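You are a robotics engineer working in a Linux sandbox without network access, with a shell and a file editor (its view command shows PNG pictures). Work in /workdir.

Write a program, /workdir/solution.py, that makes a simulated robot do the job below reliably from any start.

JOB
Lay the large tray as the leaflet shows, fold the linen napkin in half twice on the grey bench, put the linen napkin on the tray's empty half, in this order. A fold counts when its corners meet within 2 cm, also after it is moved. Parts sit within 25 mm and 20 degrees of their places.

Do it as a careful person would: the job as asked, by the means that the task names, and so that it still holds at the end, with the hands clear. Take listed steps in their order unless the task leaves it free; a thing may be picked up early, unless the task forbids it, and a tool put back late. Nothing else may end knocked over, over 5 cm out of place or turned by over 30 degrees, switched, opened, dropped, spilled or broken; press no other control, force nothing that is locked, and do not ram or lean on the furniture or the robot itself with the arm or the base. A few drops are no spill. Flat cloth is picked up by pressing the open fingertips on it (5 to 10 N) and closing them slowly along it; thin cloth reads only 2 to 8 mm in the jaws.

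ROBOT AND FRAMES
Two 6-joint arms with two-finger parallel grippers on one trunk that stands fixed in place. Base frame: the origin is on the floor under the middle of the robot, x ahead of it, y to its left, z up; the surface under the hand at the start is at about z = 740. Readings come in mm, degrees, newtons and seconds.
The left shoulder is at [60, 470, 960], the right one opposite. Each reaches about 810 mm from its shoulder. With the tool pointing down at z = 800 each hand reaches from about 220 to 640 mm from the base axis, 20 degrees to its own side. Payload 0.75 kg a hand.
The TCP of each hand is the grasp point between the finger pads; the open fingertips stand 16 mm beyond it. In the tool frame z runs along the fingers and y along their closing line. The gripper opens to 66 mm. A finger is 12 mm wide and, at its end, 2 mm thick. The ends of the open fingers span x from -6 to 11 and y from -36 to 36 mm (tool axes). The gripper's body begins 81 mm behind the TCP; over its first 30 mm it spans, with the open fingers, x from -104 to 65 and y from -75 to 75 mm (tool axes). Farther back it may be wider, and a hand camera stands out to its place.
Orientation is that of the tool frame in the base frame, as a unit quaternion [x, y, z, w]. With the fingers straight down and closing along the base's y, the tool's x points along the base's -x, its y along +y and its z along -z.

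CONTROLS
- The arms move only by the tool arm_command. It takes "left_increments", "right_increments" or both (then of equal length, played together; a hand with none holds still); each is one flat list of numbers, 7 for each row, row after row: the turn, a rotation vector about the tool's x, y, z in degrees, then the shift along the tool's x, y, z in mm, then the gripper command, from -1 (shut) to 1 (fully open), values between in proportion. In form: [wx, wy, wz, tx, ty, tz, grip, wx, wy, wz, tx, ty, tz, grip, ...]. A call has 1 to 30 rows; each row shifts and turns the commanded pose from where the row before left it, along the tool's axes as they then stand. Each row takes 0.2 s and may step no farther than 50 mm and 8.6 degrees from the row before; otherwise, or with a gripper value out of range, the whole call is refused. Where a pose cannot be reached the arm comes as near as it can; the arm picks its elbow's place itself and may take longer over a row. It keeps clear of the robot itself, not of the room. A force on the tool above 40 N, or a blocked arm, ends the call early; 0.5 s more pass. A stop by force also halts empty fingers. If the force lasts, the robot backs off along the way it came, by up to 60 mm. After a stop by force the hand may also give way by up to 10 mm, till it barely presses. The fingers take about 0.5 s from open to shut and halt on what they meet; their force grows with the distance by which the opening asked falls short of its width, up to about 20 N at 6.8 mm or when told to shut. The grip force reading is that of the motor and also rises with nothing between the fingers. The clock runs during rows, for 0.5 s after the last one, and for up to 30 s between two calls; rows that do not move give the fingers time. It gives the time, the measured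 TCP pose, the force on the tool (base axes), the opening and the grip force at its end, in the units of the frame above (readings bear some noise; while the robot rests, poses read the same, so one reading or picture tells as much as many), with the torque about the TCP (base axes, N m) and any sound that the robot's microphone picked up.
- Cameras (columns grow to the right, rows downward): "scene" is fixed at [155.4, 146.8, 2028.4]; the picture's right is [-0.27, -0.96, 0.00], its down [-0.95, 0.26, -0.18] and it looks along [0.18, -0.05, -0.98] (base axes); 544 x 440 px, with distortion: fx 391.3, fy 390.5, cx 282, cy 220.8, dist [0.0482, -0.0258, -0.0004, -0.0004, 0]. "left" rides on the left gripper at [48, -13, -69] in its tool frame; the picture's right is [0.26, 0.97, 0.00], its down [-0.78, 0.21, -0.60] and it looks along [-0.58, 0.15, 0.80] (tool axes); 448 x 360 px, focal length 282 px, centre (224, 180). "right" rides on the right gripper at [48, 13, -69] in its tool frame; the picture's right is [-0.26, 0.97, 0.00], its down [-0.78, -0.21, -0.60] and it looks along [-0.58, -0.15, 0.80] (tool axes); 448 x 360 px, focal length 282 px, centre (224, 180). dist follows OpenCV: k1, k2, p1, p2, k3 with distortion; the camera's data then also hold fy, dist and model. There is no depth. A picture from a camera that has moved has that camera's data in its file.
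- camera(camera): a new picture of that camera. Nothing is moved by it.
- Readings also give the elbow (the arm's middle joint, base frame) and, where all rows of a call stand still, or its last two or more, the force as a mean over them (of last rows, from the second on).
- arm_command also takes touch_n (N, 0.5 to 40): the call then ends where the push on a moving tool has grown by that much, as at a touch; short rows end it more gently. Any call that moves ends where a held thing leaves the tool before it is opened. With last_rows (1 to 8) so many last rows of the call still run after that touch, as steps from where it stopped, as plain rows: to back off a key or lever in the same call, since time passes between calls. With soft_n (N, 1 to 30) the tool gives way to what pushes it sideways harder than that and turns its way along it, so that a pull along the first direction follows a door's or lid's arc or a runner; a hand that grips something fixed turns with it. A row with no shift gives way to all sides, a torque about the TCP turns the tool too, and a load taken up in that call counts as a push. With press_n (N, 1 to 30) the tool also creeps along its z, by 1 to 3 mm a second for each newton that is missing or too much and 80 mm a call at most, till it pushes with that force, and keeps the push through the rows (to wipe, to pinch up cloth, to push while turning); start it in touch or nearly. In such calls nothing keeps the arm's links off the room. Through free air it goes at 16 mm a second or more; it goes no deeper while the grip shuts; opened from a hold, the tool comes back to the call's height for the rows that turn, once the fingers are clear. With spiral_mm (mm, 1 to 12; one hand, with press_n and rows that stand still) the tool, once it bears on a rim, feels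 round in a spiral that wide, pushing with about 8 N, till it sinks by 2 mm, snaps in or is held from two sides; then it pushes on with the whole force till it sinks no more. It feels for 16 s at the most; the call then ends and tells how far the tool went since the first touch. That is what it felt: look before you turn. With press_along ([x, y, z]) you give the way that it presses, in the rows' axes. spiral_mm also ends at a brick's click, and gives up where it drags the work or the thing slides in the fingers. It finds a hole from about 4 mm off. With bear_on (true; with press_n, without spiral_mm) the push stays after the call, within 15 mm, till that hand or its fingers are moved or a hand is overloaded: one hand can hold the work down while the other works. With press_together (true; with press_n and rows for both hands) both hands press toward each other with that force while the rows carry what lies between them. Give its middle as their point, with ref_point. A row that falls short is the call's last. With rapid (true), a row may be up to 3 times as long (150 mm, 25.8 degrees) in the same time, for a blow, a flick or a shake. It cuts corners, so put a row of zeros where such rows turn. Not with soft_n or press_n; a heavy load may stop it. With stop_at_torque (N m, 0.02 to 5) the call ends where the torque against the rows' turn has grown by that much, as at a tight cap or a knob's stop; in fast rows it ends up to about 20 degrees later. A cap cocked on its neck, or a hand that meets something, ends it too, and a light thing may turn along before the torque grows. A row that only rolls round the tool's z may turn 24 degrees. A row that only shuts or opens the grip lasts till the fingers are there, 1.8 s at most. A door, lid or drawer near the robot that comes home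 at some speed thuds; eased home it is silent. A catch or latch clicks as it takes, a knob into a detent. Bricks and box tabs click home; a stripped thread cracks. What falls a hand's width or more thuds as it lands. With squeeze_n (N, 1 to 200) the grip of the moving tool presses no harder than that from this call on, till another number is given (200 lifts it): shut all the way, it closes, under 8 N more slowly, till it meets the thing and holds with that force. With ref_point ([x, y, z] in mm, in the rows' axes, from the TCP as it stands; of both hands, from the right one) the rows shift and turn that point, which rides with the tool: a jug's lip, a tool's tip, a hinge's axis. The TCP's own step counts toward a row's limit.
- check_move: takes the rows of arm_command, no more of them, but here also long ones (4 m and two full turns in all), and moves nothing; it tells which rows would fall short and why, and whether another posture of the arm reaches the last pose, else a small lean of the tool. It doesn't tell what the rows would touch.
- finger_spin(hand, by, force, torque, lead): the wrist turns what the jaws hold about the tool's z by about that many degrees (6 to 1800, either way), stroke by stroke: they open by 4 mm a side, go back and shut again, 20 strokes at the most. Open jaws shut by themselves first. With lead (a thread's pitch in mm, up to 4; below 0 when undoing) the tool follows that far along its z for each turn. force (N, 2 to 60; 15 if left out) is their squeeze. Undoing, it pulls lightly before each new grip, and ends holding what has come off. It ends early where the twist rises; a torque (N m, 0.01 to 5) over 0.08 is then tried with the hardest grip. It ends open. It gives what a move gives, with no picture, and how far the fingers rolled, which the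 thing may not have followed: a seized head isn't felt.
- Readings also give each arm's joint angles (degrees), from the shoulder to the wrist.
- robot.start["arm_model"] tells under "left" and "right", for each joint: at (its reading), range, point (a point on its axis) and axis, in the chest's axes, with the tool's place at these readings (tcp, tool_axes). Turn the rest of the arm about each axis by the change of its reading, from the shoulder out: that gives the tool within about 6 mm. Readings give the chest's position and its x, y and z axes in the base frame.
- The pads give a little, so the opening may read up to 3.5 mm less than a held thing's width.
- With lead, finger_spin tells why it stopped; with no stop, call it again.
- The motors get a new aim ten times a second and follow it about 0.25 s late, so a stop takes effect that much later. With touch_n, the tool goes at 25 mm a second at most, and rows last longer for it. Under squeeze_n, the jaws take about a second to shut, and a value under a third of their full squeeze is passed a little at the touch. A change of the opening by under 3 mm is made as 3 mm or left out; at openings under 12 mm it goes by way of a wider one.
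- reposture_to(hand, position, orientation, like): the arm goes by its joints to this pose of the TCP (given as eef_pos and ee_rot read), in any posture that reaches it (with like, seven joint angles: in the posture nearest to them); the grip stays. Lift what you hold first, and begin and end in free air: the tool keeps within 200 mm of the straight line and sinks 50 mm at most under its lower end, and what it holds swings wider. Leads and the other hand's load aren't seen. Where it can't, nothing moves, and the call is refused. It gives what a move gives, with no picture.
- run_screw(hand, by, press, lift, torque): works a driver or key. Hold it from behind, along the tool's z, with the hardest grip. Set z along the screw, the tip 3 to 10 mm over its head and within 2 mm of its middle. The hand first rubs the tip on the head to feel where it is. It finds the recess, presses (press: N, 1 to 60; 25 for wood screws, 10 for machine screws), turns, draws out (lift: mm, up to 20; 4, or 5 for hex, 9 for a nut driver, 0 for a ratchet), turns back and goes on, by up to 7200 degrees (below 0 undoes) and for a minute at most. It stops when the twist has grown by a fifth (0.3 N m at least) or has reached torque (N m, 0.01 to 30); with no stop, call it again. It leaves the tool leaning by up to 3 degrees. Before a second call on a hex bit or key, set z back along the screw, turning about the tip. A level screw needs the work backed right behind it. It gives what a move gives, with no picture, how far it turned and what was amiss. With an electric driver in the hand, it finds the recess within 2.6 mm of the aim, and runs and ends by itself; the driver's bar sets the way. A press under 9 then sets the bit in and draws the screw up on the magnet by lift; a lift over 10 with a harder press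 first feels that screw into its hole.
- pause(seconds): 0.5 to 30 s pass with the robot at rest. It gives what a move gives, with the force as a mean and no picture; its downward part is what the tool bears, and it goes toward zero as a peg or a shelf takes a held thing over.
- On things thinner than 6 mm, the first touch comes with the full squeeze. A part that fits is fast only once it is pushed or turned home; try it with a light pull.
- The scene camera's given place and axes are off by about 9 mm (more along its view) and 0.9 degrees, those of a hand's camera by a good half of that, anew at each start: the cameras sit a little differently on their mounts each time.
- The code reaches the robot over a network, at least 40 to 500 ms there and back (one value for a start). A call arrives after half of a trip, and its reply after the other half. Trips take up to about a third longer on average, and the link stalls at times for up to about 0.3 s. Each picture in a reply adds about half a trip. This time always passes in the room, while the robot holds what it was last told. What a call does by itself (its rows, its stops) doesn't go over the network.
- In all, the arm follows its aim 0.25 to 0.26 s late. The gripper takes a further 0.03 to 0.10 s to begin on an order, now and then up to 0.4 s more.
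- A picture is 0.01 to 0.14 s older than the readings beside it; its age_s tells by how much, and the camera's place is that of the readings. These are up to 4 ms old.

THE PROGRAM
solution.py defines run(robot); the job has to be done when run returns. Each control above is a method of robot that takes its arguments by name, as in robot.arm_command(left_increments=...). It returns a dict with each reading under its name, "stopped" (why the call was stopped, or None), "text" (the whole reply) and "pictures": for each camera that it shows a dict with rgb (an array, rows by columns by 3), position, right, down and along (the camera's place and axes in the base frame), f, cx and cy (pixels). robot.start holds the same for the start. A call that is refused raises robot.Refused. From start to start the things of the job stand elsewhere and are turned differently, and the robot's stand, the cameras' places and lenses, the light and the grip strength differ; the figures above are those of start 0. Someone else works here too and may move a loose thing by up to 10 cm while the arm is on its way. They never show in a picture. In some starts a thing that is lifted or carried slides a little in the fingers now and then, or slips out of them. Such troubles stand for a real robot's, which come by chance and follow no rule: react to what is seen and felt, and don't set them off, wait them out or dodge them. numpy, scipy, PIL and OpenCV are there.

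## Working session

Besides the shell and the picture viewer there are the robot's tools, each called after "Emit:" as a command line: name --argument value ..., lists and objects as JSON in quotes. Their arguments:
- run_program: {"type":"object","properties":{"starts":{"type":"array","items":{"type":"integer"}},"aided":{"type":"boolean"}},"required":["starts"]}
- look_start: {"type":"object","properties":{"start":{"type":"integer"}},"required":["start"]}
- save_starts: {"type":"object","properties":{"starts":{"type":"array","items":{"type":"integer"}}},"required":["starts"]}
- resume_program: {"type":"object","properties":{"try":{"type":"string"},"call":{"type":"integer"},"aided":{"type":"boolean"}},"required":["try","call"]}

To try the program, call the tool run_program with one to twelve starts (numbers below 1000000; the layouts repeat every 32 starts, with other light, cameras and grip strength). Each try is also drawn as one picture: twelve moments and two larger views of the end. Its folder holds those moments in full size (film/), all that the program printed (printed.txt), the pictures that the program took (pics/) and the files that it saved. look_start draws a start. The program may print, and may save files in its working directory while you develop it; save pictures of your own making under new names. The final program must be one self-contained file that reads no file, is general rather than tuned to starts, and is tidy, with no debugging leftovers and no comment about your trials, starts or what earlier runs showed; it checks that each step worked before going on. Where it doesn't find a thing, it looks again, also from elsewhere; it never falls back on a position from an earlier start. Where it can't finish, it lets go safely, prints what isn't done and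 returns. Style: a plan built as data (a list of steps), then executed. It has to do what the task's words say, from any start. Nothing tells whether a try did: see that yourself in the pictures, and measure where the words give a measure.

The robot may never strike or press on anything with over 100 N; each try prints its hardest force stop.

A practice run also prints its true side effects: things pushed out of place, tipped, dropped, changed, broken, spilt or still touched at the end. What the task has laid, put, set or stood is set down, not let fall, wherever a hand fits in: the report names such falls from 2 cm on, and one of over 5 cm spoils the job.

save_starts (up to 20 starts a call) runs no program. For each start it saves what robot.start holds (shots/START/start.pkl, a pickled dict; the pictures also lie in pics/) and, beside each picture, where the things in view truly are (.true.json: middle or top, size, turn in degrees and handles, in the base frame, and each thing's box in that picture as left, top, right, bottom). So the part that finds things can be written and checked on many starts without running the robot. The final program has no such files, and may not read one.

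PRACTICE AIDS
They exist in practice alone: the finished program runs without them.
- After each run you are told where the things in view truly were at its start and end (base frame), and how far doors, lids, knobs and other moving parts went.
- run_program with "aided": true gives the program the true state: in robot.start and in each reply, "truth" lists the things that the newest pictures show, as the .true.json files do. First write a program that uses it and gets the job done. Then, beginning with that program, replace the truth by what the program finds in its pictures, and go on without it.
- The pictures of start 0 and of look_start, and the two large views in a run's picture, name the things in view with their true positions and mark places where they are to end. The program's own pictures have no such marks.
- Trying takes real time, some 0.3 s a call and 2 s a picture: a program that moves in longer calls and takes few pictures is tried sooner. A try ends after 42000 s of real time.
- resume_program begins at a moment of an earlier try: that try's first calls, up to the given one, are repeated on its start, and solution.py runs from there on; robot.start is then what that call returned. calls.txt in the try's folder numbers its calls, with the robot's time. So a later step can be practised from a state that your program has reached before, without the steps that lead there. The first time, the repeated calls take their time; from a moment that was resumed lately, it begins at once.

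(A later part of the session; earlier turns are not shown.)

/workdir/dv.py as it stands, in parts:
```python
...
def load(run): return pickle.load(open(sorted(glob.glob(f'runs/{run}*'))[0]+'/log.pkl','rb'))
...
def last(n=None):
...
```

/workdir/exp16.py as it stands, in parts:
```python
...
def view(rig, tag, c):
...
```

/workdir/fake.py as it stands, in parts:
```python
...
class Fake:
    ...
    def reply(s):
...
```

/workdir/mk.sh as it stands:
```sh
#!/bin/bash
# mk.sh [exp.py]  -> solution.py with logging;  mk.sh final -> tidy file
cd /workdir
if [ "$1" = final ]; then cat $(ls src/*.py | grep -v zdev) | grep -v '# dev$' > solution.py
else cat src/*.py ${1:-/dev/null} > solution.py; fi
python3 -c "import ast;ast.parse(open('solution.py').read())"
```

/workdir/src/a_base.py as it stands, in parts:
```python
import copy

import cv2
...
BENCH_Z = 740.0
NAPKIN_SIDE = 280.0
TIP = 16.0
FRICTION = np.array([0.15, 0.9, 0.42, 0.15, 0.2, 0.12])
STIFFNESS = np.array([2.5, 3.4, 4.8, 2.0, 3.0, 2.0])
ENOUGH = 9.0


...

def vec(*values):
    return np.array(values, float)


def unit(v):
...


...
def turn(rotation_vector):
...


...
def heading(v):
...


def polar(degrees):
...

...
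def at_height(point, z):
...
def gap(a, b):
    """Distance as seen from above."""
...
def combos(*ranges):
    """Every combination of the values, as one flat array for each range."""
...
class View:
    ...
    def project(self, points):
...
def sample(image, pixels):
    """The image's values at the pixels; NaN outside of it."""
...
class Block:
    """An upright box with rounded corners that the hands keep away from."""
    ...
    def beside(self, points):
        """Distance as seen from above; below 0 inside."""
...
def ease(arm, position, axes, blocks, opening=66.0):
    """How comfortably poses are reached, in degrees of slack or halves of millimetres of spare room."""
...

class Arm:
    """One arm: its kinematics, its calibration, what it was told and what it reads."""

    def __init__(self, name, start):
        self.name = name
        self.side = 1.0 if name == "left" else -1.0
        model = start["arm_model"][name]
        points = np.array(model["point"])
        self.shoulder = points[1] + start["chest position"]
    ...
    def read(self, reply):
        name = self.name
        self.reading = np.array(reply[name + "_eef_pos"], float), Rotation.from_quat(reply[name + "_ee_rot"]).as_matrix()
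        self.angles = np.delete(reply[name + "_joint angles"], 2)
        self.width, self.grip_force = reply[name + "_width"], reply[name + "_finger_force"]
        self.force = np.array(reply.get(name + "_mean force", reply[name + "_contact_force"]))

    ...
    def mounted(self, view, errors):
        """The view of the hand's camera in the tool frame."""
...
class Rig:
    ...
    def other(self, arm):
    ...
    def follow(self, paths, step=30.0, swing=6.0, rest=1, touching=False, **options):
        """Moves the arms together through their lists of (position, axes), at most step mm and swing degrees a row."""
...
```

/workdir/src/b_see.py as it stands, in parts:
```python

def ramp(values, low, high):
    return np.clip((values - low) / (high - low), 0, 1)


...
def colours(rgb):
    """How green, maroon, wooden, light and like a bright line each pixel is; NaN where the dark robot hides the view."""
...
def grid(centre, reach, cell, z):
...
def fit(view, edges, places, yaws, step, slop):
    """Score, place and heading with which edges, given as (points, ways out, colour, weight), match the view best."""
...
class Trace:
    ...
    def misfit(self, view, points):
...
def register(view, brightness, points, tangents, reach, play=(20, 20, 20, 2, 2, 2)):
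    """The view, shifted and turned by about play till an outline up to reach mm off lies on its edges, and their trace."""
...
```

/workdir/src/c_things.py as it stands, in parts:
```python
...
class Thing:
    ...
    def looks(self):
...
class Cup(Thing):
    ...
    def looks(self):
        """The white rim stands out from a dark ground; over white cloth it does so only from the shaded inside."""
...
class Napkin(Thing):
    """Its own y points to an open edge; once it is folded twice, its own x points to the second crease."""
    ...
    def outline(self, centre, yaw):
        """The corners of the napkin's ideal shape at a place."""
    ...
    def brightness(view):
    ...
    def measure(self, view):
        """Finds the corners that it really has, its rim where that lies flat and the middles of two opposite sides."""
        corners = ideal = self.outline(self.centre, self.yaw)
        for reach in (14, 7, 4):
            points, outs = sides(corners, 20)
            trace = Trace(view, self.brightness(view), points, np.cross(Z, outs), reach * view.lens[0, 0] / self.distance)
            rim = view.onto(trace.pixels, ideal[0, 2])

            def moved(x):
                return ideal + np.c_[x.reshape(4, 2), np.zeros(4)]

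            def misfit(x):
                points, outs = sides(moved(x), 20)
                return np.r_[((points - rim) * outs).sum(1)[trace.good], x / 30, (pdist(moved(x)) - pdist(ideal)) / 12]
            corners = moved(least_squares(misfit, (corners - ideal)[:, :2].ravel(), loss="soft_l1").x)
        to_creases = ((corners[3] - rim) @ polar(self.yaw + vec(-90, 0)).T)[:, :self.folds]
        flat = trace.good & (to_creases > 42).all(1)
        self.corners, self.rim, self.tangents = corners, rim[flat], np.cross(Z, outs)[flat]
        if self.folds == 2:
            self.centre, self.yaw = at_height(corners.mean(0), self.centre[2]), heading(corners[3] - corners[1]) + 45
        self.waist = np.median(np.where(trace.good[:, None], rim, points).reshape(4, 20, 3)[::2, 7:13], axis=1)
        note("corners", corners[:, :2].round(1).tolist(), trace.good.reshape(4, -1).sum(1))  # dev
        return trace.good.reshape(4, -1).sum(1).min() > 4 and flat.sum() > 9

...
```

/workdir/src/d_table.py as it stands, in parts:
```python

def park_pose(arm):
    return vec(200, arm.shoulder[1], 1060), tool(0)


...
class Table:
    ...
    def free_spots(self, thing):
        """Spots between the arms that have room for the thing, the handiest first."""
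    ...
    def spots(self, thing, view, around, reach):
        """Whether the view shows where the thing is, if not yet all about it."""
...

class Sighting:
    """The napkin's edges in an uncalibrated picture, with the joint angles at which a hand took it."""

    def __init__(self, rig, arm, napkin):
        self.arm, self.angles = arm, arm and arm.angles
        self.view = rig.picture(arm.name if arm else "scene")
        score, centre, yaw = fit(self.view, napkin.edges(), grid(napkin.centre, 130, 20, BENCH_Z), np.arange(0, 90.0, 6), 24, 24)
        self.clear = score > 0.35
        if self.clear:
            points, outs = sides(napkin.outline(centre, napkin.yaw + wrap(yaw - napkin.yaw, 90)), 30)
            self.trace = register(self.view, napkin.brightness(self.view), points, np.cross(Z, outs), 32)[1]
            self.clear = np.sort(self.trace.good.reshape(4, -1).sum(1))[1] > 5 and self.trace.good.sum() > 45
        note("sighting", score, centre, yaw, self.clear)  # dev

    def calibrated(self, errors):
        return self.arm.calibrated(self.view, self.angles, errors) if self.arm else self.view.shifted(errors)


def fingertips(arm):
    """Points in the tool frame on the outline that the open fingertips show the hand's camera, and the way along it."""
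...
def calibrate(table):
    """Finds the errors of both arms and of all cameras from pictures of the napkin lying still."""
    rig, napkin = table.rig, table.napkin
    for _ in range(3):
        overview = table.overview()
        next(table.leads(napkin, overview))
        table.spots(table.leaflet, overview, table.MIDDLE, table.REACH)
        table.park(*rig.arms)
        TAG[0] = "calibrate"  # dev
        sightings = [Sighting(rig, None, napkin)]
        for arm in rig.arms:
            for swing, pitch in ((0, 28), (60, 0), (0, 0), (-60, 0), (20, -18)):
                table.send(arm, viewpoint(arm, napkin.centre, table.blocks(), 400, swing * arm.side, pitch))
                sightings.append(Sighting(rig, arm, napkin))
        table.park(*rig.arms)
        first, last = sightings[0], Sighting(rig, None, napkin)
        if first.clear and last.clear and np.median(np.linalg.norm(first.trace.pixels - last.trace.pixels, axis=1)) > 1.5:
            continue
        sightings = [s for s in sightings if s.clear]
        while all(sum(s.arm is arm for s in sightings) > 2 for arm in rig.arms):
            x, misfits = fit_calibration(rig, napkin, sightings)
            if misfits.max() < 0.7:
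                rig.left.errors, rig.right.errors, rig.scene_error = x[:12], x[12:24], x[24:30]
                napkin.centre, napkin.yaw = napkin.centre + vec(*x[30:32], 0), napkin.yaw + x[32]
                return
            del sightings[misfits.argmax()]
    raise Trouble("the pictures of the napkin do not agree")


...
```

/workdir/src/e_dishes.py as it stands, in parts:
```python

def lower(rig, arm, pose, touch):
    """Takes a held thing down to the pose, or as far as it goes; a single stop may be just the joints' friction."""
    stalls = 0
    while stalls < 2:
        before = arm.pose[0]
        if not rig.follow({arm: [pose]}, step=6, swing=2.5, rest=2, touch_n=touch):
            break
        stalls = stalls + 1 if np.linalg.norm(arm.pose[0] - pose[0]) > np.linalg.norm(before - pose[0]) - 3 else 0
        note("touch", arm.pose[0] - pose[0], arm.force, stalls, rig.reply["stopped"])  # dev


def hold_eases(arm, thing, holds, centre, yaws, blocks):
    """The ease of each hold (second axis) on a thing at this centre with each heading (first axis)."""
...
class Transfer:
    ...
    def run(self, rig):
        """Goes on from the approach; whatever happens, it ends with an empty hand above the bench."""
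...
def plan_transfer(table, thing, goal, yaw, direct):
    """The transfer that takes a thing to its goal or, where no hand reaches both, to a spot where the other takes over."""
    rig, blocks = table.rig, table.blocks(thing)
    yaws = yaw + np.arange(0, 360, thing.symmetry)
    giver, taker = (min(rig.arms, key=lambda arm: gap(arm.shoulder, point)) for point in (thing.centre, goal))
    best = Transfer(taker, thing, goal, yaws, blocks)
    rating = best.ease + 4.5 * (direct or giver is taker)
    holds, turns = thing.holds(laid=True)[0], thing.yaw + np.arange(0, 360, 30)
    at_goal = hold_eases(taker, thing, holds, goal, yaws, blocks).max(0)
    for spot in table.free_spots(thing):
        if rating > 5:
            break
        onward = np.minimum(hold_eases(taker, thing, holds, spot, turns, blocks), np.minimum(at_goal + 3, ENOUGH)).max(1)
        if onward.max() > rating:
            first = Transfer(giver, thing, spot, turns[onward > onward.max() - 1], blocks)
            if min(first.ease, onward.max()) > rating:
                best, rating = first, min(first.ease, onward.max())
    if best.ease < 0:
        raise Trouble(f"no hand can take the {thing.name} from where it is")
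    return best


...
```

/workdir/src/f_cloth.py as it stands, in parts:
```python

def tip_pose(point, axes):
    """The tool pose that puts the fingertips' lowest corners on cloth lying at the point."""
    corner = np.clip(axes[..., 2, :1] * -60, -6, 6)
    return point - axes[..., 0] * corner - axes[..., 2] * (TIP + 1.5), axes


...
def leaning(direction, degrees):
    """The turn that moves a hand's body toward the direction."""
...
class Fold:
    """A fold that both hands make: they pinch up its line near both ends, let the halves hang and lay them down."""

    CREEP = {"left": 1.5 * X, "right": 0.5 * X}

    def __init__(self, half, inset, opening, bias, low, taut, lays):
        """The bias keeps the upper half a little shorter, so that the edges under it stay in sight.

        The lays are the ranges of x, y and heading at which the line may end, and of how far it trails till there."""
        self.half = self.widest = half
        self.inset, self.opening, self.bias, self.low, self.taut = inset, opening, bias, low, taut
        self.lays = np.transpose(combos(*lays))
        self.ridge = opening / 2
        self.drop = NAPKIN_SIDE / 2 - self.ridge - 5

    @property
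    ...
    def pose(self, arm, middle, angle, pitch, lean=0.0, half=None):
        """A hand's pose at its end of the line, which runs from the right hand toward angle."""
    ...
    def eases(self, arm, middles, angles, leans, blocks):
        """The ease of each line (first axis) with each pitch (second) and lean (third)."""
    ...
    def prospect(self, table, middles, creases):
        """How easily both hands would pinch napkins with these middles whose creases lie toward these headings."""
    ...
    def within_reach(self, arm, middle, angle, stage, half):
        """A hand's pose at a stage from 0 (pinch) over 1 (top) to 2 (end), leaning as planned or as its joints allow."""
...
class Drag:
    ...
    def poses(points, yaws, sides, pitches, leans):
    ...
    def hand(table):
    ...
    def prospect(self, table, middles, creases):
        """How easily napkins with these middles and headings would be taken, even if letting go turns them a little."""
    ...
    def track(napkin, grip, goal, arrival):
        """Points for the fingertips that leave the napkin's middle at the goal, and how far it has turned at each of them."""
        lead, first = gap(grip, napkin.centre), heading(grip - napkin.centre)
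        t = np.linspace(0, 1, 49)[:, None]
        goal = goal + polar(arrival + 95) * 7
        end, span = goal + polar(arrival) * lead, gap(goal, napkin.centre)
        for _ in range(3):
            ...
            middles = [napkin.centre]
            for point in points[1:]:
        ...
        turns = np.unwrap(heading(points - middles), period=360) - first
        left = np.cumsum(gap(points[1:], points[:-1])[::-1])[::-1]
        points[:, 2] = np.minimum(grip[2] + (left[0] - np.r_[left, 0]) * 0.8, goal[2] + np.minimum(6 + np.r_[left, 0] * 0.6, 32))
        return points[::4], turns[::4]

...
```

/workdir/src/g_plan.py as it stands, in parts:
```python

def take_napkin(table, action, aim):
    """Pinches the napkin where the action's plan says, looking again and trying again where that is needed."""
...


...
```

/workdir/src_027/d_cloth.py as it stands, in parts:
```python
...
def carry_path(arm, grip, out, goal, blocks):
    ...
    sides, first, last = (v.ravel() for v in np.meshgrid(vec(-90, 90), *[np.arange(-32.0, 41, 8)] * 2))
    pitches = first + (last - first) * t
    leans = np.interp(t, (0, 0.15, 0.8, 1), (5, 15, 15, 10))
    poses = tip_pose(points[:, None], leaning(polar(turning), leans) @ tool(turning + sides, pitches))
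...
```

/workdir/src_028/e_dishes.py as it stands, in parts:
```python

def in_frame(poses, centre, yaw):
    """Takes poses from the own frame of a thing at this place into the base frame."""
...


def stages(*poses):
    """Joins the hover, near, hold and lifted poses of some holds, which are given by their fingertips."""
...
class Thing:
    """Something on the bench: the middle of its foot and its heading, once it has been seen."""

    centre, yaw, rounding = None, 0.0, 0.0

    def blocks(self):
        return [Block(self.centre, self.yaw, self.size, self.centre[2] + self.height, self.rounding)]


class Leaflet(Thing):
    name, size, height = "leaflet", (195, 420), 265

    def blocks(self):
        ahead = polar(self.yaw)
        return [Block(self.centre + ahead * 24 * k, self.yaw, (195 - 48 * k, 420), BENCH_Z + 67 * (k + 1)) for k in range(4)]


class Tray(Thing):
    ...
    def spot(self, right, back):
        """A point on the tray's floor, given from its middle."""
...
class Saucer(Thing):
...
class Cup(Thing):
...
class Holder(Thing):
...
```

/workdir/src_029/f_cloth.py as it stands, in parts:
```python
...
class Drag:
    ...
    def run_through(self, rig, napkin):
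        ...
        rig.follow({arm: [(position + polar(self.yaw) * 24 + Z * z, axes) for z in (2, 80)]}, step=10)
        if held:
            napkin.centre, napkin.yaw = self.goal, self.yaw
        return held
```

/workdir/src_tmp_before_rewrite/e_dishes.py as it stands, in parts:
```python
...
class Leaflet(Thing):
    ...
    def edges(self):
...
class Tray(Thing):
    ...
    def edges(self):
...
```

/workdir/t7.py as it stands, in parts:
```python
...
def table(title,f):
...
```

```bash
cd /workdir && cp -r src src_041pre && for f in src/[a-e]_*.py src/f_cloth.py src/g_plan.py; do awk -v f=$(basename $f) 'length>120 && $0 !~ /# dev$/ {print f":"NR":"$0}' $f; done
```

```text
a_base.py:164:    cameras = [(x, y, z) for x, front in ((65, -62), (-65, -81), (-104, -81)) for y in (-30, 0, 30) for z in (front, -140)]
a_base.py:208:        self.reading = np.array(reply[name + "_eef_pos"], float), Rotation.from_quat(reply[name + "_ee_rot"]).as_matrix()
a_base.py:219:        return self.shoulder + upper[..., 2] * self.upper + forearm[..., 2] * self.forearm + axes[..., 2] * self.hand, axes
b_see.py:9:    return cv2.morphologyEx(image.astype(np.float32), cv2.MORPH_CLOSE, cv2.getStructuringElement(cv2.MORPH_ELLIPSE, (size, size)))
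b_see.py:13:    """How green, maroon, wooden, light and like a bright line each pixel is; NaN where the dark robot hides the view."""
b_see.py:102:    """The view, shifted and turned by about play till an outline up to reach mm off lies on its edges, and their trace."""
c_things.py:27:        return max((fit(view, edges, places, yaws, self.step, self.slop) for edges in self.looks()), key=lambda found: found[0])
c_things.py:70:        return [Block(self.centre + polar(self.yaw) * 17 * k, self.yaw, (195 - 34 * k, 420), BENCH_Z + 67 * (k + 1)) for k in range(4)]
c_things.py:131:        return [*super().blocks(), Block(self.centre + polar(self.yaw) * 65, self.yaw, (40, 14), self.centre[2] + 56, 7)]
c_things.py:187:        return stages((tips - fingers * 75, axes), (tips - fingers * 30, axes), (tips, axes), (tips + Z * lift, axes)), liking
c_things.py:223:            trace = Trace(view, self.brightness(view), points, np.cross(Z, outs), reach * view.lens[0, 0] / self.distance)
c_things.py:244:        shifted, trace = register(view, self.brightness(view), self.rim, self.tangents, 10, (20, 20, 3, 0.05, 0.05, 0.5))
c_things.py:250:        """The two corners of the layers that lie farthest apart, or None: the outline shows some, the stripes the top one."""
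c_things.py:253:        rgb = sample(cv2.GaussianBlur(view.rgb, (0, 0), 0.6) + 0 * view.colours["light"][..., None], view.project(points))
c_things.py:265:        parts = ndimage.label(inside & (red > np.percentile(red[inside], (50, 98)).mean()) if inside.any() else inside)[0]
c_things.py:269:        tips = np.r_[tips[tips @ outward > np.max(tips @ outward) - 13], [stripes[np.argmax(stripes @ outward)] + outward * 30.5]]
d_table.py:12:    position = target - axes @ unit(arm.mount[1] @ vec(0, -0.15, 1)) * (distance + farther[:, None]) - axes @ arm.mount[0]
d_table.py:26:        self.tray, self.leaflet, self.saucer, self.cup, self.holder, self.napkin = Tray(), Leaflet(), Saucer(), Cup(), Holder(), Napkin()
d_table.py:32:        return [block for thing in self.solids if thing is not but and thing.centre is not None for block in thing.blocks()]
d_table.py:45:        room = np.min([spots[:, 0] - self.front, *[block.beside(spots) for block in self.blocks(thing)]], axis=0) - radius
d_table.py:90:        """Looks for a thing all over the bench, in an overview and then from the hands; yields wherever it seems to be."""
d_table.py:118:        score, centre, yaw = fit(self.view, napkin.edges(), grid(napkin.centre, 130, 20, BENCH_Z), np.arange(0, 90.0, 6), 24, 24)
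d_table.py:149:                + [trace.misfit(arm.mounted(views[arm][0], x[own[arm]]), fingertips(arm)[0]) for arm, trace in fingers.items()])
d_table.py:182:        if first.clear and last.clear and np.median(np.linalg.norm(first.trace.pixels - last.trace.pixels, axis=1)) > 1.5:
e_dishes.py:25:        taking, putting = hold_eases(arm, thing, taken, thing.centre, vec(thing.yaw), blocks), hold_eases(arm, thing, laid, goal, yaws, blocks)
e_dishes.py:28:        pick, detour, bulge = combos(np.argsort(-merit - np.minimum(ends, 5), axis=None)[:24], (0, 1), range(-150, 151, 50))
e_dishes.py:36:        way = in_frame((lifted[0] + (lowered[0] - lifted[0]) * t, lifted[1] @ np.array([turn(swing * share) for share in t])),
e_dishes.py:38:        passed = [block for block in blocks if block.top > BENCH_Z + 20 and block.beside(np.array([thing.centre, goal])).min() > 0]
e_dishes.py:43:        best = np.argmax(np.minimum(eases, 6) + np.minimum(passing, 12) / 2 + merit[yaw, hold] - detour - np.abs(bulge) / 100)
e_dishes.py:51:        """Brings the hand up to the thing for a last look, and draws back unless that still stands where it was seen."""
e_dishes.py:65:        stopped = rig.follow({arm: [near]}, step=20) or rig.follow({arm: [hold]}, step=7) or np.linalg.norm(arm.pose[0] - hold[0]) > 11
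e_dishes.py:73:        stopped = rig.follow({arm: [lifted]}, step=9, swing=3, rest=0) or rig.follow({arm: self.way[1:]}, step=22, swing=5)
e_dishes.py:93:    """The transfer that takes a thing to its goal or, where no hand reaches both, to a spot where the other takes over."""
e_dishes.py:104:        onward = np.minimum(hold_eases(taker, thing, holds, spot, turns, blocks), np.minimum(at_goal + 3, ENOUGH)).max(1)
e_dishes.py:137:            spots = [spot for spot in (table.tray.spot(-85, 0), *table.free_spots(cup)) if gap(spot, thing.centre) > 145]
f_cloth.py:32:            turned = leaning(unit(at_height(axes[:, 1], 0)), -tilt - 0.1 * np.sign(tilt) if abs(tilt) > 0.15 else 0) @ axes
f_cloth.py:42:        rows[arm] = [(pressed[0] + aim[0] - first[0], pressed[1] @ first[1].T @ aim[1], width / 33 - 1) for aim, width in zip(aims, widths[1:])]
f_cloth.py:149:        return np.min([self.eases(arm, middles, creases + 180, vec(0), table.blocks()).max((1, 2)) for arm in table.rig.arms], axis=0)
f_cloth.py:152:        """Sets the line, chooses where to lay the fold down with an eye on the following step, and each hand's tilts."""
f_cloth.py:160:                         for forward in np.linspace(15 - runs, self.ridge + 10, 5) for side in np.linspace(-1, 1, 7)], 1)
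f_cloth.py:169:        worst = np.minimum(following.prospect(table, ends - aheads * (NAPKIN_SIDE / 4 - self.ridge), heading(aheads)), ENOUGH)
f_cloth.py:203:            rig.follow({arm: [(p + Z * (30 if arm in empty else 3), axes)] for arm, (p, axes) in poses.items()}, step=10)
f_cloth.py:207:        """A hand's pose at a stage from 0 (pinch) over 1 (top) to 2 (end), leaning as planned or as its joints allow."""
f_cloth.py:209:        positions, axes = self.pose(arm, middle, angle, pitch, np.interp(stage, (0, 1, 2), (0, high, low)) + changes, half)
f_cloth.py:222:            return rig.follow({arm: [self.within_reach(arm, *key, half) for key in keys] for arm in rig.arms}, **options)
f_cloth.py:241:        napkin.centre, napkin.yaw = end - ahead * (NAPKIN_SIDE / 4 - self.ridge), heading(ahead) + 90 * (2 - napkin.folds)
f_cloth.py:264:        return ease(self.hand(table), *self.poses(grips[:, None], yaws[:, None], sides, pitches, 3), table.blocks(), 30).max(1) + 4
f_cloth.py:268:        """Points for the fingertips that leave the napkin's middle at the goal, and how far it has turned at each of them."""
f_cloth.py:275:            points = sum(mark * share for mark, share in zip(marks, ((1 - t) ** 3, 3 * t * (1 - t) ** 2, 3 * t * t * (1 - t), t ** 3)))
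f_cloth.py:282:        points[:, 2] = np.minimum(grip[2] + (left[0] - np.r_[left, 0]) * 0.8, goal[2] + np.minimum(6 + np.r_[left, 0] * 0.6, 32))
f_cloth.py:291:        sides, first, last, lean, twist = combos((-90, 90), range(-32, 41, 8), range(-32, 41, 8), (10, 20, 30), (0, -14, -28))
f_cloth.py:296:            pitches, leans = first + (last - first) * t, 2.5 + (7.5 + twist) * np.minimum(5 * t, 1) + (lean - 10 - twist) * t
f_cloth.py:302:            liking = lean / 15 + twist / 7 - np.abs(pitches - 8).mean(0) / 30 - np.abs(last - first) / 25 - abs(askew) / 5
f_cloth.py:305:            options.append((merits[best], eases[best], outward[best], list(zip(poses[0][:, best], poses[1][:, best])), yaws[-1, best]))
f_cloth.py:325:        napkin.centre, napkin.yaw = (self.goal, self.yaw) if held else (position - polar(napkin.yaw - 55) * 50, napkin.yaw)
f_cloth.py:330:    """A hand and its pose with the fingertips on both sides of the point along the heading across, or that offset from it."""
```

```bash
cd /workdir && ./mk.sh && cp solution.py tmp/before.py && cat > /tmp/tidy.py <<'EOF'
import re
def rep(f, old, new):
    p='src/'+f; s=open(p).read(); assert s.count(old)==1,(f,old,s.count(old)); open(p,'w').write(s.replace(old,new))
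a='a_base.py'
rep(a,'import copy\n','''"""Lays the coffee tray as the leaflet shows, folds the napkin in half twice and puts it on the tray's empty half.

Lengths are in mm, angles in degrees. A pose is a pair (position, axes) in the base frame, whose axes are the columns
of a rotation matrix. The job itself is the list of steps in make_plan, at the end of this file.
"""

import copy
''')
rep(a,'''TIP = 16.0
FRICTION = np.array([0.15, 0.9, 0.42, 0.15, 0.2, 0.12])
STIFFNESS = np.array([2.5, 3.4, 4.8, 2.0, 3.0, 2.0])
ENOUGH = 9.0
''','''TIP = 16.0  # from the grasp point to the fingertips
FRICTION = np.array([0.15, 0.9, 0.42, 0.15, 0.2, 0.12])  # degrees by which each joint trails its aim
STIFFNESS = np.array([2.5, 3.4, 4.8, 2.0, 3.0, 2.0])  # N m for each degree
ENOUGH = 9.0  # the ease beyond which a pose gets no better
''')
rep(a,'''def vec(*values):''','''# Geometry

def vec(*values):''')
rep(a,'''class Arm:''','''# The robot

class Arm:''')
rep(a,'''    cameras = [(x, y, z) for x, front in ((65, -62), (-65, -81), (-104, -81)) for y in (-30, 0, 30) for z in (front, -140)]''',
'''    cameras = [(x, y, z) for x, front in ((65, -62), (-65, -81), (-104, -81))
               for y in (-30, 0, 30) for z in (front, -140)]''')
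rep(a,'''        self.reading = np.array(reply[name + "_eef_pos"], float), Rotation.from_quat(reply[name + "_ee_rot"]).as_matrix()''',
'''        self.reading = vec(*reply[name + "_eef_pos"]), Rotation.from_quat(reply[name + "_ee_rot"]).as_matrix()''')
rep(a,'''reply[name + "_contact_force"]))''','''reply[name + "_contact_force"]))  # dev''')
rep(a,'''        return self.shoulder + upper[..., 2] * self.upper + forearm[..., 2] * self.forearm + axes[..., 2] * self.hand, axes''',
'''        wrist = self.shoulder + upper[..., 2] * self.upper + forearm[..., 2] * self.forearm
        return wrist + axes[..., 2] * self.hand, axes''')
b='b_see.py'
rep(b,'def ramp(','# Reading pictures\n\ndef ramp(')
rep(b,'''    return cv2.morphologyEx(image.astype(np.float32), cv2.MORPH_CLOSE, cv2.getStructuringElement(cv2.MORPH_ELLIPSE, (size, size)))''',
'''    disc = cv2.getStructuringElement(cv2.MORPH_ELLIPSE, (size, size))
    return cv2.morphologyEx(image.astype(np.float32), cv2.MORPH_CLOSE, disc)''')
rep(b,'NaN where the dark robot hides the view.','NaN where the robot hides the view.')
rep(b,'The view, shifted and turned by about play till an outline up to reach mm off lies on its edges, and their trace.','The view, moved by about play till an outline up to reach mm off lies on its edges, and their trace.')
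c='c_things.py'
rep(c,'def in_frame(','# The things: how they look, what room they take and where they can be held\n\ndef in_frame(')
rep(c,'''    """Something on the bench: the middle of its foot and its heading, once it has been seen."""

    centre, yaw, rounding, hollow, symmetry, least = None, 0.0, 0.0, False, 180, 0.4
    distance, pitches, slop, dock, touch, free_turn, last_look = 280, (0, -15, 15), 2.5, 0, 24, 0, 0
''','''    """Something on the bench: the middle of its foot and its heading, once it has been seen.

    A thing is searched for in steps of step mm and at the headings yaws. One that is carried also names the jaws'
    opening to take it, their parting to let go, their squeeze, the widths that they read with it, the radius that it
    needs on its way (girth) and how near to its place it has to sit (tolerance).
    """

    centre, yaw = None, 0.0
    rounding, hollow = 0.0, False  # its corners' radius, and whether fingers may reach into it
    symmetry, free_turn = 180, 0  # the turn after which it looks the same, and the turn that does not matter
    least, slop = 0.4, 2.5  # the score at which it counts as seen, and how far its edges may be off
    distance, pitches = 280, (0, -15, 15)  # from where a hand looks at it
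    last_look = 0  # the stage of a hold from which the hand sees it for the last time
    dock, touch = 0, 24  # how far from the front it comes to its place, and the force that ends its way down
''')
rep(c,'''        return max((fit(view, edges, places, yaws, self.step, self.slop) for edges in self.looks()), key=lambda found: found[0])''',
'''        fits = [fit(view, edges, places, yaws, self.step, self.slop) for edges in self.looks()]
        return max(fits, key=lambda found: found[0])''')
rep(c,'''        return [Block(self.centre + polar(self.yaw) * 17 * k, self.yaw, (195 - 34 * k, 420), BENCH_Z + 67 * (k + 1)) for k in range(4)]''',
'''        return [Block(self.centre + polar(self.yaw) * 17 * k, self.yaw, (195 - 34 * k, 420), BENCH_Z + 67 * (k + 1))
                for k in range(4)]''')
rep(c,'''        return [*super().blocks(), Block(self.centre + polar(self.yaw) * 65, self.yaw, (40, 14), self.centre[2] + 56, 7)]''',
'''        handle = Block(self.centre + polar(self.yaw) * 65, self.yaw, (40, 14), self.centre[2] + 56, 7)
        return [*super().blocks(), handle]''')
rep(c,'''        return stages((tips - fingers * 75, axes), (tips - fingers * 30, axes), (tips, axes), (tips + Z * lift, axes)), liking''',
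'''        return stages(*((tips + shift, axes) for shift in (-fingers * 75, -fingers * 30, 0, Z * lift))), liking''')
rep(c,'''        corners = ideal = self.outline(self.centre, self.yaw)
''','''        corners = ideal = self.outline(self.centre, self.yaw)
        scale = view.lens[0, 0] / self.distance
''')
rep(c,'reach * view.lens[0, 0] / self.distance)','reach * scale)')
rep(c,'''        shifted, trace = register(view, self.brightness(view), self.rim, self.tangents, 10, (20, 20, 3, 0.05, 0.05, 0.5))''',
'''        play = 20, 20, 3, 0.05, 0.05, 0.5
        shifted, trace = register(view, self.brightness(view), self.rim, self.tangents, 10, play)''')
rep(c,'The two corners of the layers that lie farthest apart, or None: the outline shows some, the stripes the top one.','The two layers\' corners that lie farthest apart, or None; the outline shows some, the stripes the top one.')
rep(c,'''        rgb = sample(cv2.GaussianBlur(view.rgb, (0, 0), 0.6) + 0 * view.colours["light"][..., None], view.project(points))''',
'''        hidden = np.isnan(view.colours["light"])[..., None]
        rgb = sample(np.where(hidden, np.nan, cv2.GaussianBlur(view.rgb, (0, 0), 0.6)), view.project(points))''')
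rep(c,'''        parts = ndimage.label(inside & (red > np.percentile(red[inside], (50, 98)).mean()) if inside.any() else inside)[0]
''','''        if not inside.any():
            return None
        parts = ndimage.label(inside & (red > np.percentile(red[inside], (50, 98)).mean()))[0]
''')
rep(c,'''        tips = np.r_[tips[tips @ outward > np.max(tips @ outward) - 13], [stripes[np.argmax(stripes @ outward)] + outward * 30.5]]''',
'''        top = stripes[np.argmax(stripes @ outward)] + outward * 30.5
        tips = np.r_[tips[tips @ outward > np.max(tips @ outward) - 13], [top]]''')
d='d_table.py'
rep(d,'def park_pose(','# Finding things\n\ndef park_pose(')
rep(d,'class Sighting:','# Calibration and survey\n\nclass Sighting:')
rep(d,'''    position = target - axes @ unit(arm.mount[1] @ vec(0, -0.15, 1)) * (distance + farther[:, None]) - axes @ arm.mount[0]''',
'''    sight = axes @ unit(arm.mount[1] @ vec(0, -0.15, 1))
    position = target - sight * (distance + farther[:, None]) - axes @ arm.mount[0]''')
rep(d,'''        self.tray, self.leaflet, self.saucer, self.cup, self.holder, self.napkin = Tray(), Leaflet(), Saucer(), Cup(), Holder(), Napkin()
''','''        self.tray, self.leaflet, self.napkin = Tray(), Leaflet(), Napkin()
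        self.saucer, self.cup, self.holder = Saucer(), Cup(), Holder()
''')
rep(d,'''        return [block for thing in self.solids if thing is not but and thing.centre is not None for block in thing.blocks()]''',
'''        known = [thing for thing in self.solids if thing is not but and thing.centre is not None]
        return [block for thing in known for block in thing.blocks()]''')
rep(d,'''        room = np.min([spots[:, 0] - self.front, *[block.beside(spots) for block in self.blocks(thing)]], axis=0) - radius''',
'''        gaps = [block.beside(spots) for block in self.blocks(thing)]
        room = np.min([spots[:, 0] - self.front, *gaps], axis=0) - radius''')
rep(d,'Looks for a thing all over the bench, in an overview and then from the hands; yields wherever it seems to be.','Looks all over the bench, in an overview and then from the hands; yields wherever the thing seems to be.')
rep(d,'''        score, centre, yaw = fit(self.view, napkin.edges(), grid(napkin.centre, 130, 20, BENCH_Z), np.arange(0, 90.0, 6), 24, 24)''',
'''        places = grid(napkin.centre, 130, 20, BENCH_Z)
        score, centre, yaw = fit(self.view, napkin.edges(), places, np.arange(0, 90.0, 6), 24, 24)''')
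rep(d,'''                + [trace.misfit(arm.mounted(views[arm][0], x[own[arm]]), fingertips(arm)[0]) for arm, trace in fingers.items()])''',
'''                + [trace.misfit(arm.mounted(views[arm][0], x[own[arm]]), fingertips(arm)[0])
                   for arm, trace in fingers.items()])''')
rep(d,'''        first, last = sightings[0], Sighting(rig, None, napkin)
        if first.clear and last.clear and np.median(np.linalg.norm(first.trace.pixels - last.trace.pixels, axis=1)) > 1.5:
''','''        if Sighting(rig, None, napkin).differs_from(sightings[0]):
''')
rep(d,'''    def calibrated(self, errors):
        return self.arm''','''    def differs_from(self, other):
        """Whether the napkin has moved between two sightings from the same place."""
        return self.clear and other.clear and np.median(gap(self.trace.pixels, other.trace.pixels)) > 1.5

    def calibrated(self, errors):
        return self.arm''')
e='e_dishes.py'
rep(e,'def lower(','# Laying the tray\n\ndef lower(')
rep(e,'''        taking, putting = hold_eases(arm, thing, taken, thing.centre, vec(thing.yaw), blocks), hold_eases(arm, thing, laid, goal, yaws, blocks)''',
'''        taking = hold_eases(arm, thing, taken, thing.centre, vec(thing.yaw), blocks)
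        putting = hold_eases(arm, thing, laid, goal, yaws, blocks)''')
rep(e,'''        pick, detour, bulge = combos(np.argsort(-merit - np.minimum(ends, 5), axis=None)[:24], (0, 1), range(-150, 151, 50))''',
'''        promising = np.argsort(-merit - np.minimum(ends, 5), axis=None)[:24]
        pick, detour, bulge = combos(promising, (0, 1), range(-150, 151, 50))''')
rep(e,'''        way = in_frame((lifted[0] + (lowered[0] - lifted[0]) * t, lifted[1] @ np.array([turn(swing * share) for share in t])),
                       centres, thing.yaw + turns * t[..., 0])
        passed = [block for block in blocks if block.top > BENCH_Z + 20 and block.beside(np.array([thing.centre, goal])).min() > 0]''',
'''        carried = lifted[0] + (lowered[0] - lifted[0]) * t, lifted[1] @ np.array([turn(swing * share) for share in t])
        way = in_frame(carried, centres, thing.yaw + turns * t[..., 0])
        passed = [block for block in blocks
                  if block.top > BENCH_Z + 20 and block.beside(np.array([thing.centre, goal])).min() > 0]''')
rep(e,'''        best = np.argmax(np.minimum(eases, 6) + np.minimum(passing, 12) / 2 + merit[yaw, hold] - detour - np.abs(bulge) / 100)''',
'''        rating = np.minimum(eases, 6) + np.minimum(passing, 12) / 2 + merit[yaw, hold] - detour - np.abs(bulge) / 100
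        best = rating.argmax()''')
rep(e,'Brings the hand up to the thing for a last look, and draws back unless that still stands where it was seen.','Brings the hand up to the thing for a last look, and draws back if the thing has left its place.')
rep(e,'''        stopped = rig.follow({arm: [near]}, step=20) or rig.follow({arm: [hold]}, step=7) or np.linalg.norm(arm.pose[0] - hold[0]) > 11''',
'''        stopped = (rig.follow({arm: [near]}, step=20) or rig.follow({arm: [hold]}, step=7)
                   or np.linalg.norm(arm.pose[0] - hold[0]) > 11)''')
rep(e,'''        stopped = rig.follow({arm: [lifted]}, step=9, swing=3, rest=0) or rig.follow({arm: self.way[1:]}, step=22, swing=5)''',
'''        stopped = (rig.follow({arm: [lifted]}, step=9, swing=3, rest=0)
                   or rig.follow({arm: self.way[1:]}, step=22, swing=5))''')
rep(e,'The transfer that takes a thing to its goal or, where no hand reaches both, to a spot where the other takes over.','The transfer that takes a thing to its goal or, if no hand does that well, to where the other takes over.')
rep(e,'''    at_goal = hold_eases(taker, thing, holds, goal, yaws, blocks).max(0)''','''    at_goal = np.minimum(hold_eases(taker, thing, holds, goal, yaws, blocks).max(0) + 3, ENOUGH)''')
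rep(e,'np.minimum(at_goal + 3, ENOUGH)).max(1)','at_goal).max(1)')
rep(e,'''            spots = [spot for spot in (table.tray.spot(-85, 0), *table.free_spots(cup)) if gap(spot, thing.centre) > 145]
            thing, goal, yaw = cup, spots[0], cup.yaw''','''            aside = max(table.tray.spot(-85, 0), *table.free_spots(cup), key=lambda spot: gap(spot, thing.centre) > 145)
            thing, goal, yaw = cup, aside, cup.yaw''')
f='f_cloth.py'
rep(f,'def tip_pose(','# Handling cloth\n\ndef tip_pose(')
rep(f,'''            turned = leaning(unit(at_height(axes[:, 1], 0)), -tilt - 0.1 * np.sign(tilt) if abs(tilt) > 0.15 else 0) @ axes''',
'''            back = -tilt - 0.1 * np.sign(tilt) if abs(tilt) > 0.15 else 0
            turned = leaning(unit(at_height(axes[:, 1], 0)), back) @ axes''')
rep(f,'''        rows[arm] = [(pressed[0] + aim[0] - first[0], pressed[1] @ first[1].T @ aim[1], width / 33 - 1) for aim, width in zip(aims, widths[1:])]''',
'''        rows[arm] = [(pressed[0] + aim[0] - first[0], pressed[1] @ first[1].T @ aim[1], width / 33 - 1)
                     for aim, width in zip(aims, widths[1:])]''')
rep(f,'''"right": 0.5 * X}''','''"right": 0.5 * X}  # how far pressed fingertips slide ahead''')
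rep(f,'''        return np.min([self.eases(arm, middles, creases + 180, vec(0), table.blocks()).max((1, 2)) for arm in table.rig.arms], axis=0)''',
'''        eases = [self.eases(arm, middles, creases + 180, vec(0), table.blocks()) for arm in table.rig.arms]
        return np.minimum(*(each.max((1, 2)) for each in eases))''')
rep(f,'Sets the line, chooses where to lay the fold down with an eye on the following step, and each hand\'s tilts.','Sets the line, where to lay the fold down with an eye on the following step, and each hand\'s tilts.')
rep(f,'''                         for forward in np.linspace(15 - runs, self.ridge + 10, 5) for side in np.linspace(-1, 1, 7)], 1)''',
'''                         for forward in np.linspace(15 - runs, self.ridge + 10, 5)
                         for side in np.linspace(-1, 1, 7)], 1)''')
rep(f,'''        worst = np.minimum(following.prospect(table, ends - aheads * (NAPKIN_SIDE / 4 - self.ridge), heading(aheads)), ENOUGH)''',
'''        worst = np.minimum(following.prospect(table, ends - aheads * self.trail, heading(aheads)), ENOUGH)''')
rep(f,'''        self.ridge = opening / 2
        self.drop = NAPKIN_SIDE / 2 - self.ridge - 5
''','''        self.ridge = opening / 2  # the cloth between the fingers
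        self.drop = NAPKIN_SIDE / 2 - self.ridge - 5  # the cloth that hangs under them
        self.trail = NAPKIN_SIDE / 4 - self.ridge  # from them back to the middle of the laid napkin
''')
rep(f,'end - ahead * (NAPKIN_SIDE / 4 - self.ridge), heading','end - ahead * self.trail, heading')
rep(f,'''            rig.follow({arm: [(p + Z * (30 if arm in empty else 3), axes)] for arm, (p, axes) in poses.items()}, step=10)''',
'''            ready = {arm: [(p + Z * (30 if arm in empty else 3), axes)] for arm, (p, axes) in poses.items()}
            rig.follow(ready, step=10)''')
rep(f,'leaning as planned or as its joints allow.','leaning as planned or as it can.')
rep(f,'''        positions, axes = self.pose(arm, middle, angle, pitch, np.interp(stage, (0, 1, 2), (0, high, low)) + changes, half)''',
'''        lean = np.interp(stage, (0, 1, 2), (0, high, low))
        positions, axes = self.pose(arm, middle, angle, pitch, lean + changes, half)''')
rep(f,'''            return rig.follow({arm: [self.within_reach(arm, *key, half) for key in keys] for arm in rig.arms}, **options)''',
'''            paths = {arm: [self.within_reach(arm, *key, half) for key in keys] for arm in rig.arms}
            return rig.follow(paths, **options)''')
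rep(f,'''        return ease(self.hand(table), *self.poses(grips[:, None], yaws[:, None], sides, pitches, 3), table.blocks(), 30).max(1) + 4''',
'''        poses = self.poses(grips[:, None], yaws[:, None], sides, pitches, 3)
        return ease(self.hand(table), *poses, table.blocks(), 30).max(1) + 4''')
rep(f,'Points for the fingertips that leave the napkin\'s middle at the goal, and how far it has turned at each of them.','Points for the fingertips that leave the napkin\'s middle at the goal, and how far it has turned at each.')
rep(f,'''        t = np.linspace(0, 1, 49)[:, None]
''','''        t = np.linspace(0, 1, 49)[:, None]
        shares = (1 - t) ** 3, 3 * t * (1 - t) ** 2, 3 * t * t * (1 - t), t ** 3
''')
rep(f,'zip(marks, ((1 - t) ** 3, 3 * t * (1 - t) ** 2, 3 * t * t * (1 - t), t ** 3)))','zip(marks, shares))')
rep(f,'''        left = np.cumsum(gap(points[1:], points[:-1])[::-1])[::-1]
        points[:, 2] = np.minimum(grip[2] + (left[0] - np.r_[left, 0]) * 0.8, goal[2] + np.minimum(6 + np.r_[left, 0] * 0.6, 32))''',
'''        gone = np.r_[0, np.cumsum(gap(points[1:], points[:-1]))]
        points[:, 2] = np.minimum(grip[2] + gone * 0.8, goal[2] + np.minimum(6 + (gone[-1] - gone) * 0.6, 32))''')
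rep(f,'''        sides, first, last, lean, twist = combos((-90, 90), range(-32, 41, 8), range(-32, 41, 8), (10, 20, 30), (0, -14, -28))''',
'''        sides, first, last, lean, twist = combos((-90, 90), *[range(-32, 41, 8)] * 2, (10, 20, 30), (0, -14, -28))''')
rep(f,'''            pitches, leans = first + (last - first) * t, 2.5 + (7.5 + twist) * np.minimum(5 * t, 1) + (lean - 10 - twist) * t''',
'''            pitches = first + (last - first) * t
            leans = 2.5 + (7.5 + twist) * np.minimum(5 * t, 1) + (lean - 10 - twist) * t''')
rep(f,'''            liking = lean / 15 + twist / 7 - np.abs(pitches - 8).mean(0) / 30 - np.abs(last - first) / 25 - abs(askew) / 5
            merits = np.minimum(eases, 6) + 2 * np.minimum(eases, 2) + liking''',
'''            liking = lean / 15 + twist / 7 - np.abs(pitches - 8).mean(0) / 30 - np.abs(last - first) / 25
            merits = np.minimum(eases, 6) + 2 * np.minimum(eases, 2) + liking - abs(askew) / 5''')
rep(f,'''            options.append((merits[best], eases[best], outward[best], list(zip(poses[0][:, best], poses[1][:, best])), yaws[-1, best]))''',
'''            path = list(zip(poses[0][:, best], poses[1][:, best]))
            options.append((merits[best], eases[best], outward[best], path, yaws[-1, best]))''')
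rep(f,'''        napkin.centre, napkin.yaw = (self.goal, self.yaw) if held else (position - polar(napkin.yaw - 55) * 50, napkin.yaw)''',
'''        if held:
            napkin.centre, napkin.yaw = self.goal, self.yaw
        else:
            napkin.centre = position - polar(napkin.yaw - 55) * 50''')
rep(f,'A hand and its pose with the fingertips on both sides of the point along the heading across, or that offset from it.','A hand and its pose with the fingertips astride the point along the heading across, or that offset from it.')
rep('g_plan.py','def take_napkin(','# The steps and the plan\n\ndef take_napkin(')
EOF
python3 /tmp/tidy.py && ./mk.sh && cp solution.py tmp/after.py && cat > regress.py <<'EOF'
# same calls from two builds in dry runs?
import subprocess,shutil,pickle,numpy as np,sys
out=[]
for f in ('tmp/before.py','tmp/after.py'):
    shutil.copy(f,'solution.py'); r=[]
    for n in ('3','7'):
        subprocess.run(['python3','dry.py',n],capture_output=True); C=pickle.load(open('tmp/calls.pkl','rb'))
        r.append(np.array([np.r_[c['reply']['left_eef_pos'],c['reply']['right_eef_pos']] for c in C]))
    out.append(r)
for a,b in zip(*out): print(a.shape,b.shape,np.abs(a-b).max() if a.shape==b.shape else 'differs')
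EOF
python3 regress.py; ./mk.sh final; awk 'length>120' solution.py | wc -l; wc solution.py
```

```text
(157, 6) (157, 6) 0.0
(128, 6) (128, 6) 0.0
0
 1616 10408 81273 solution.py
```

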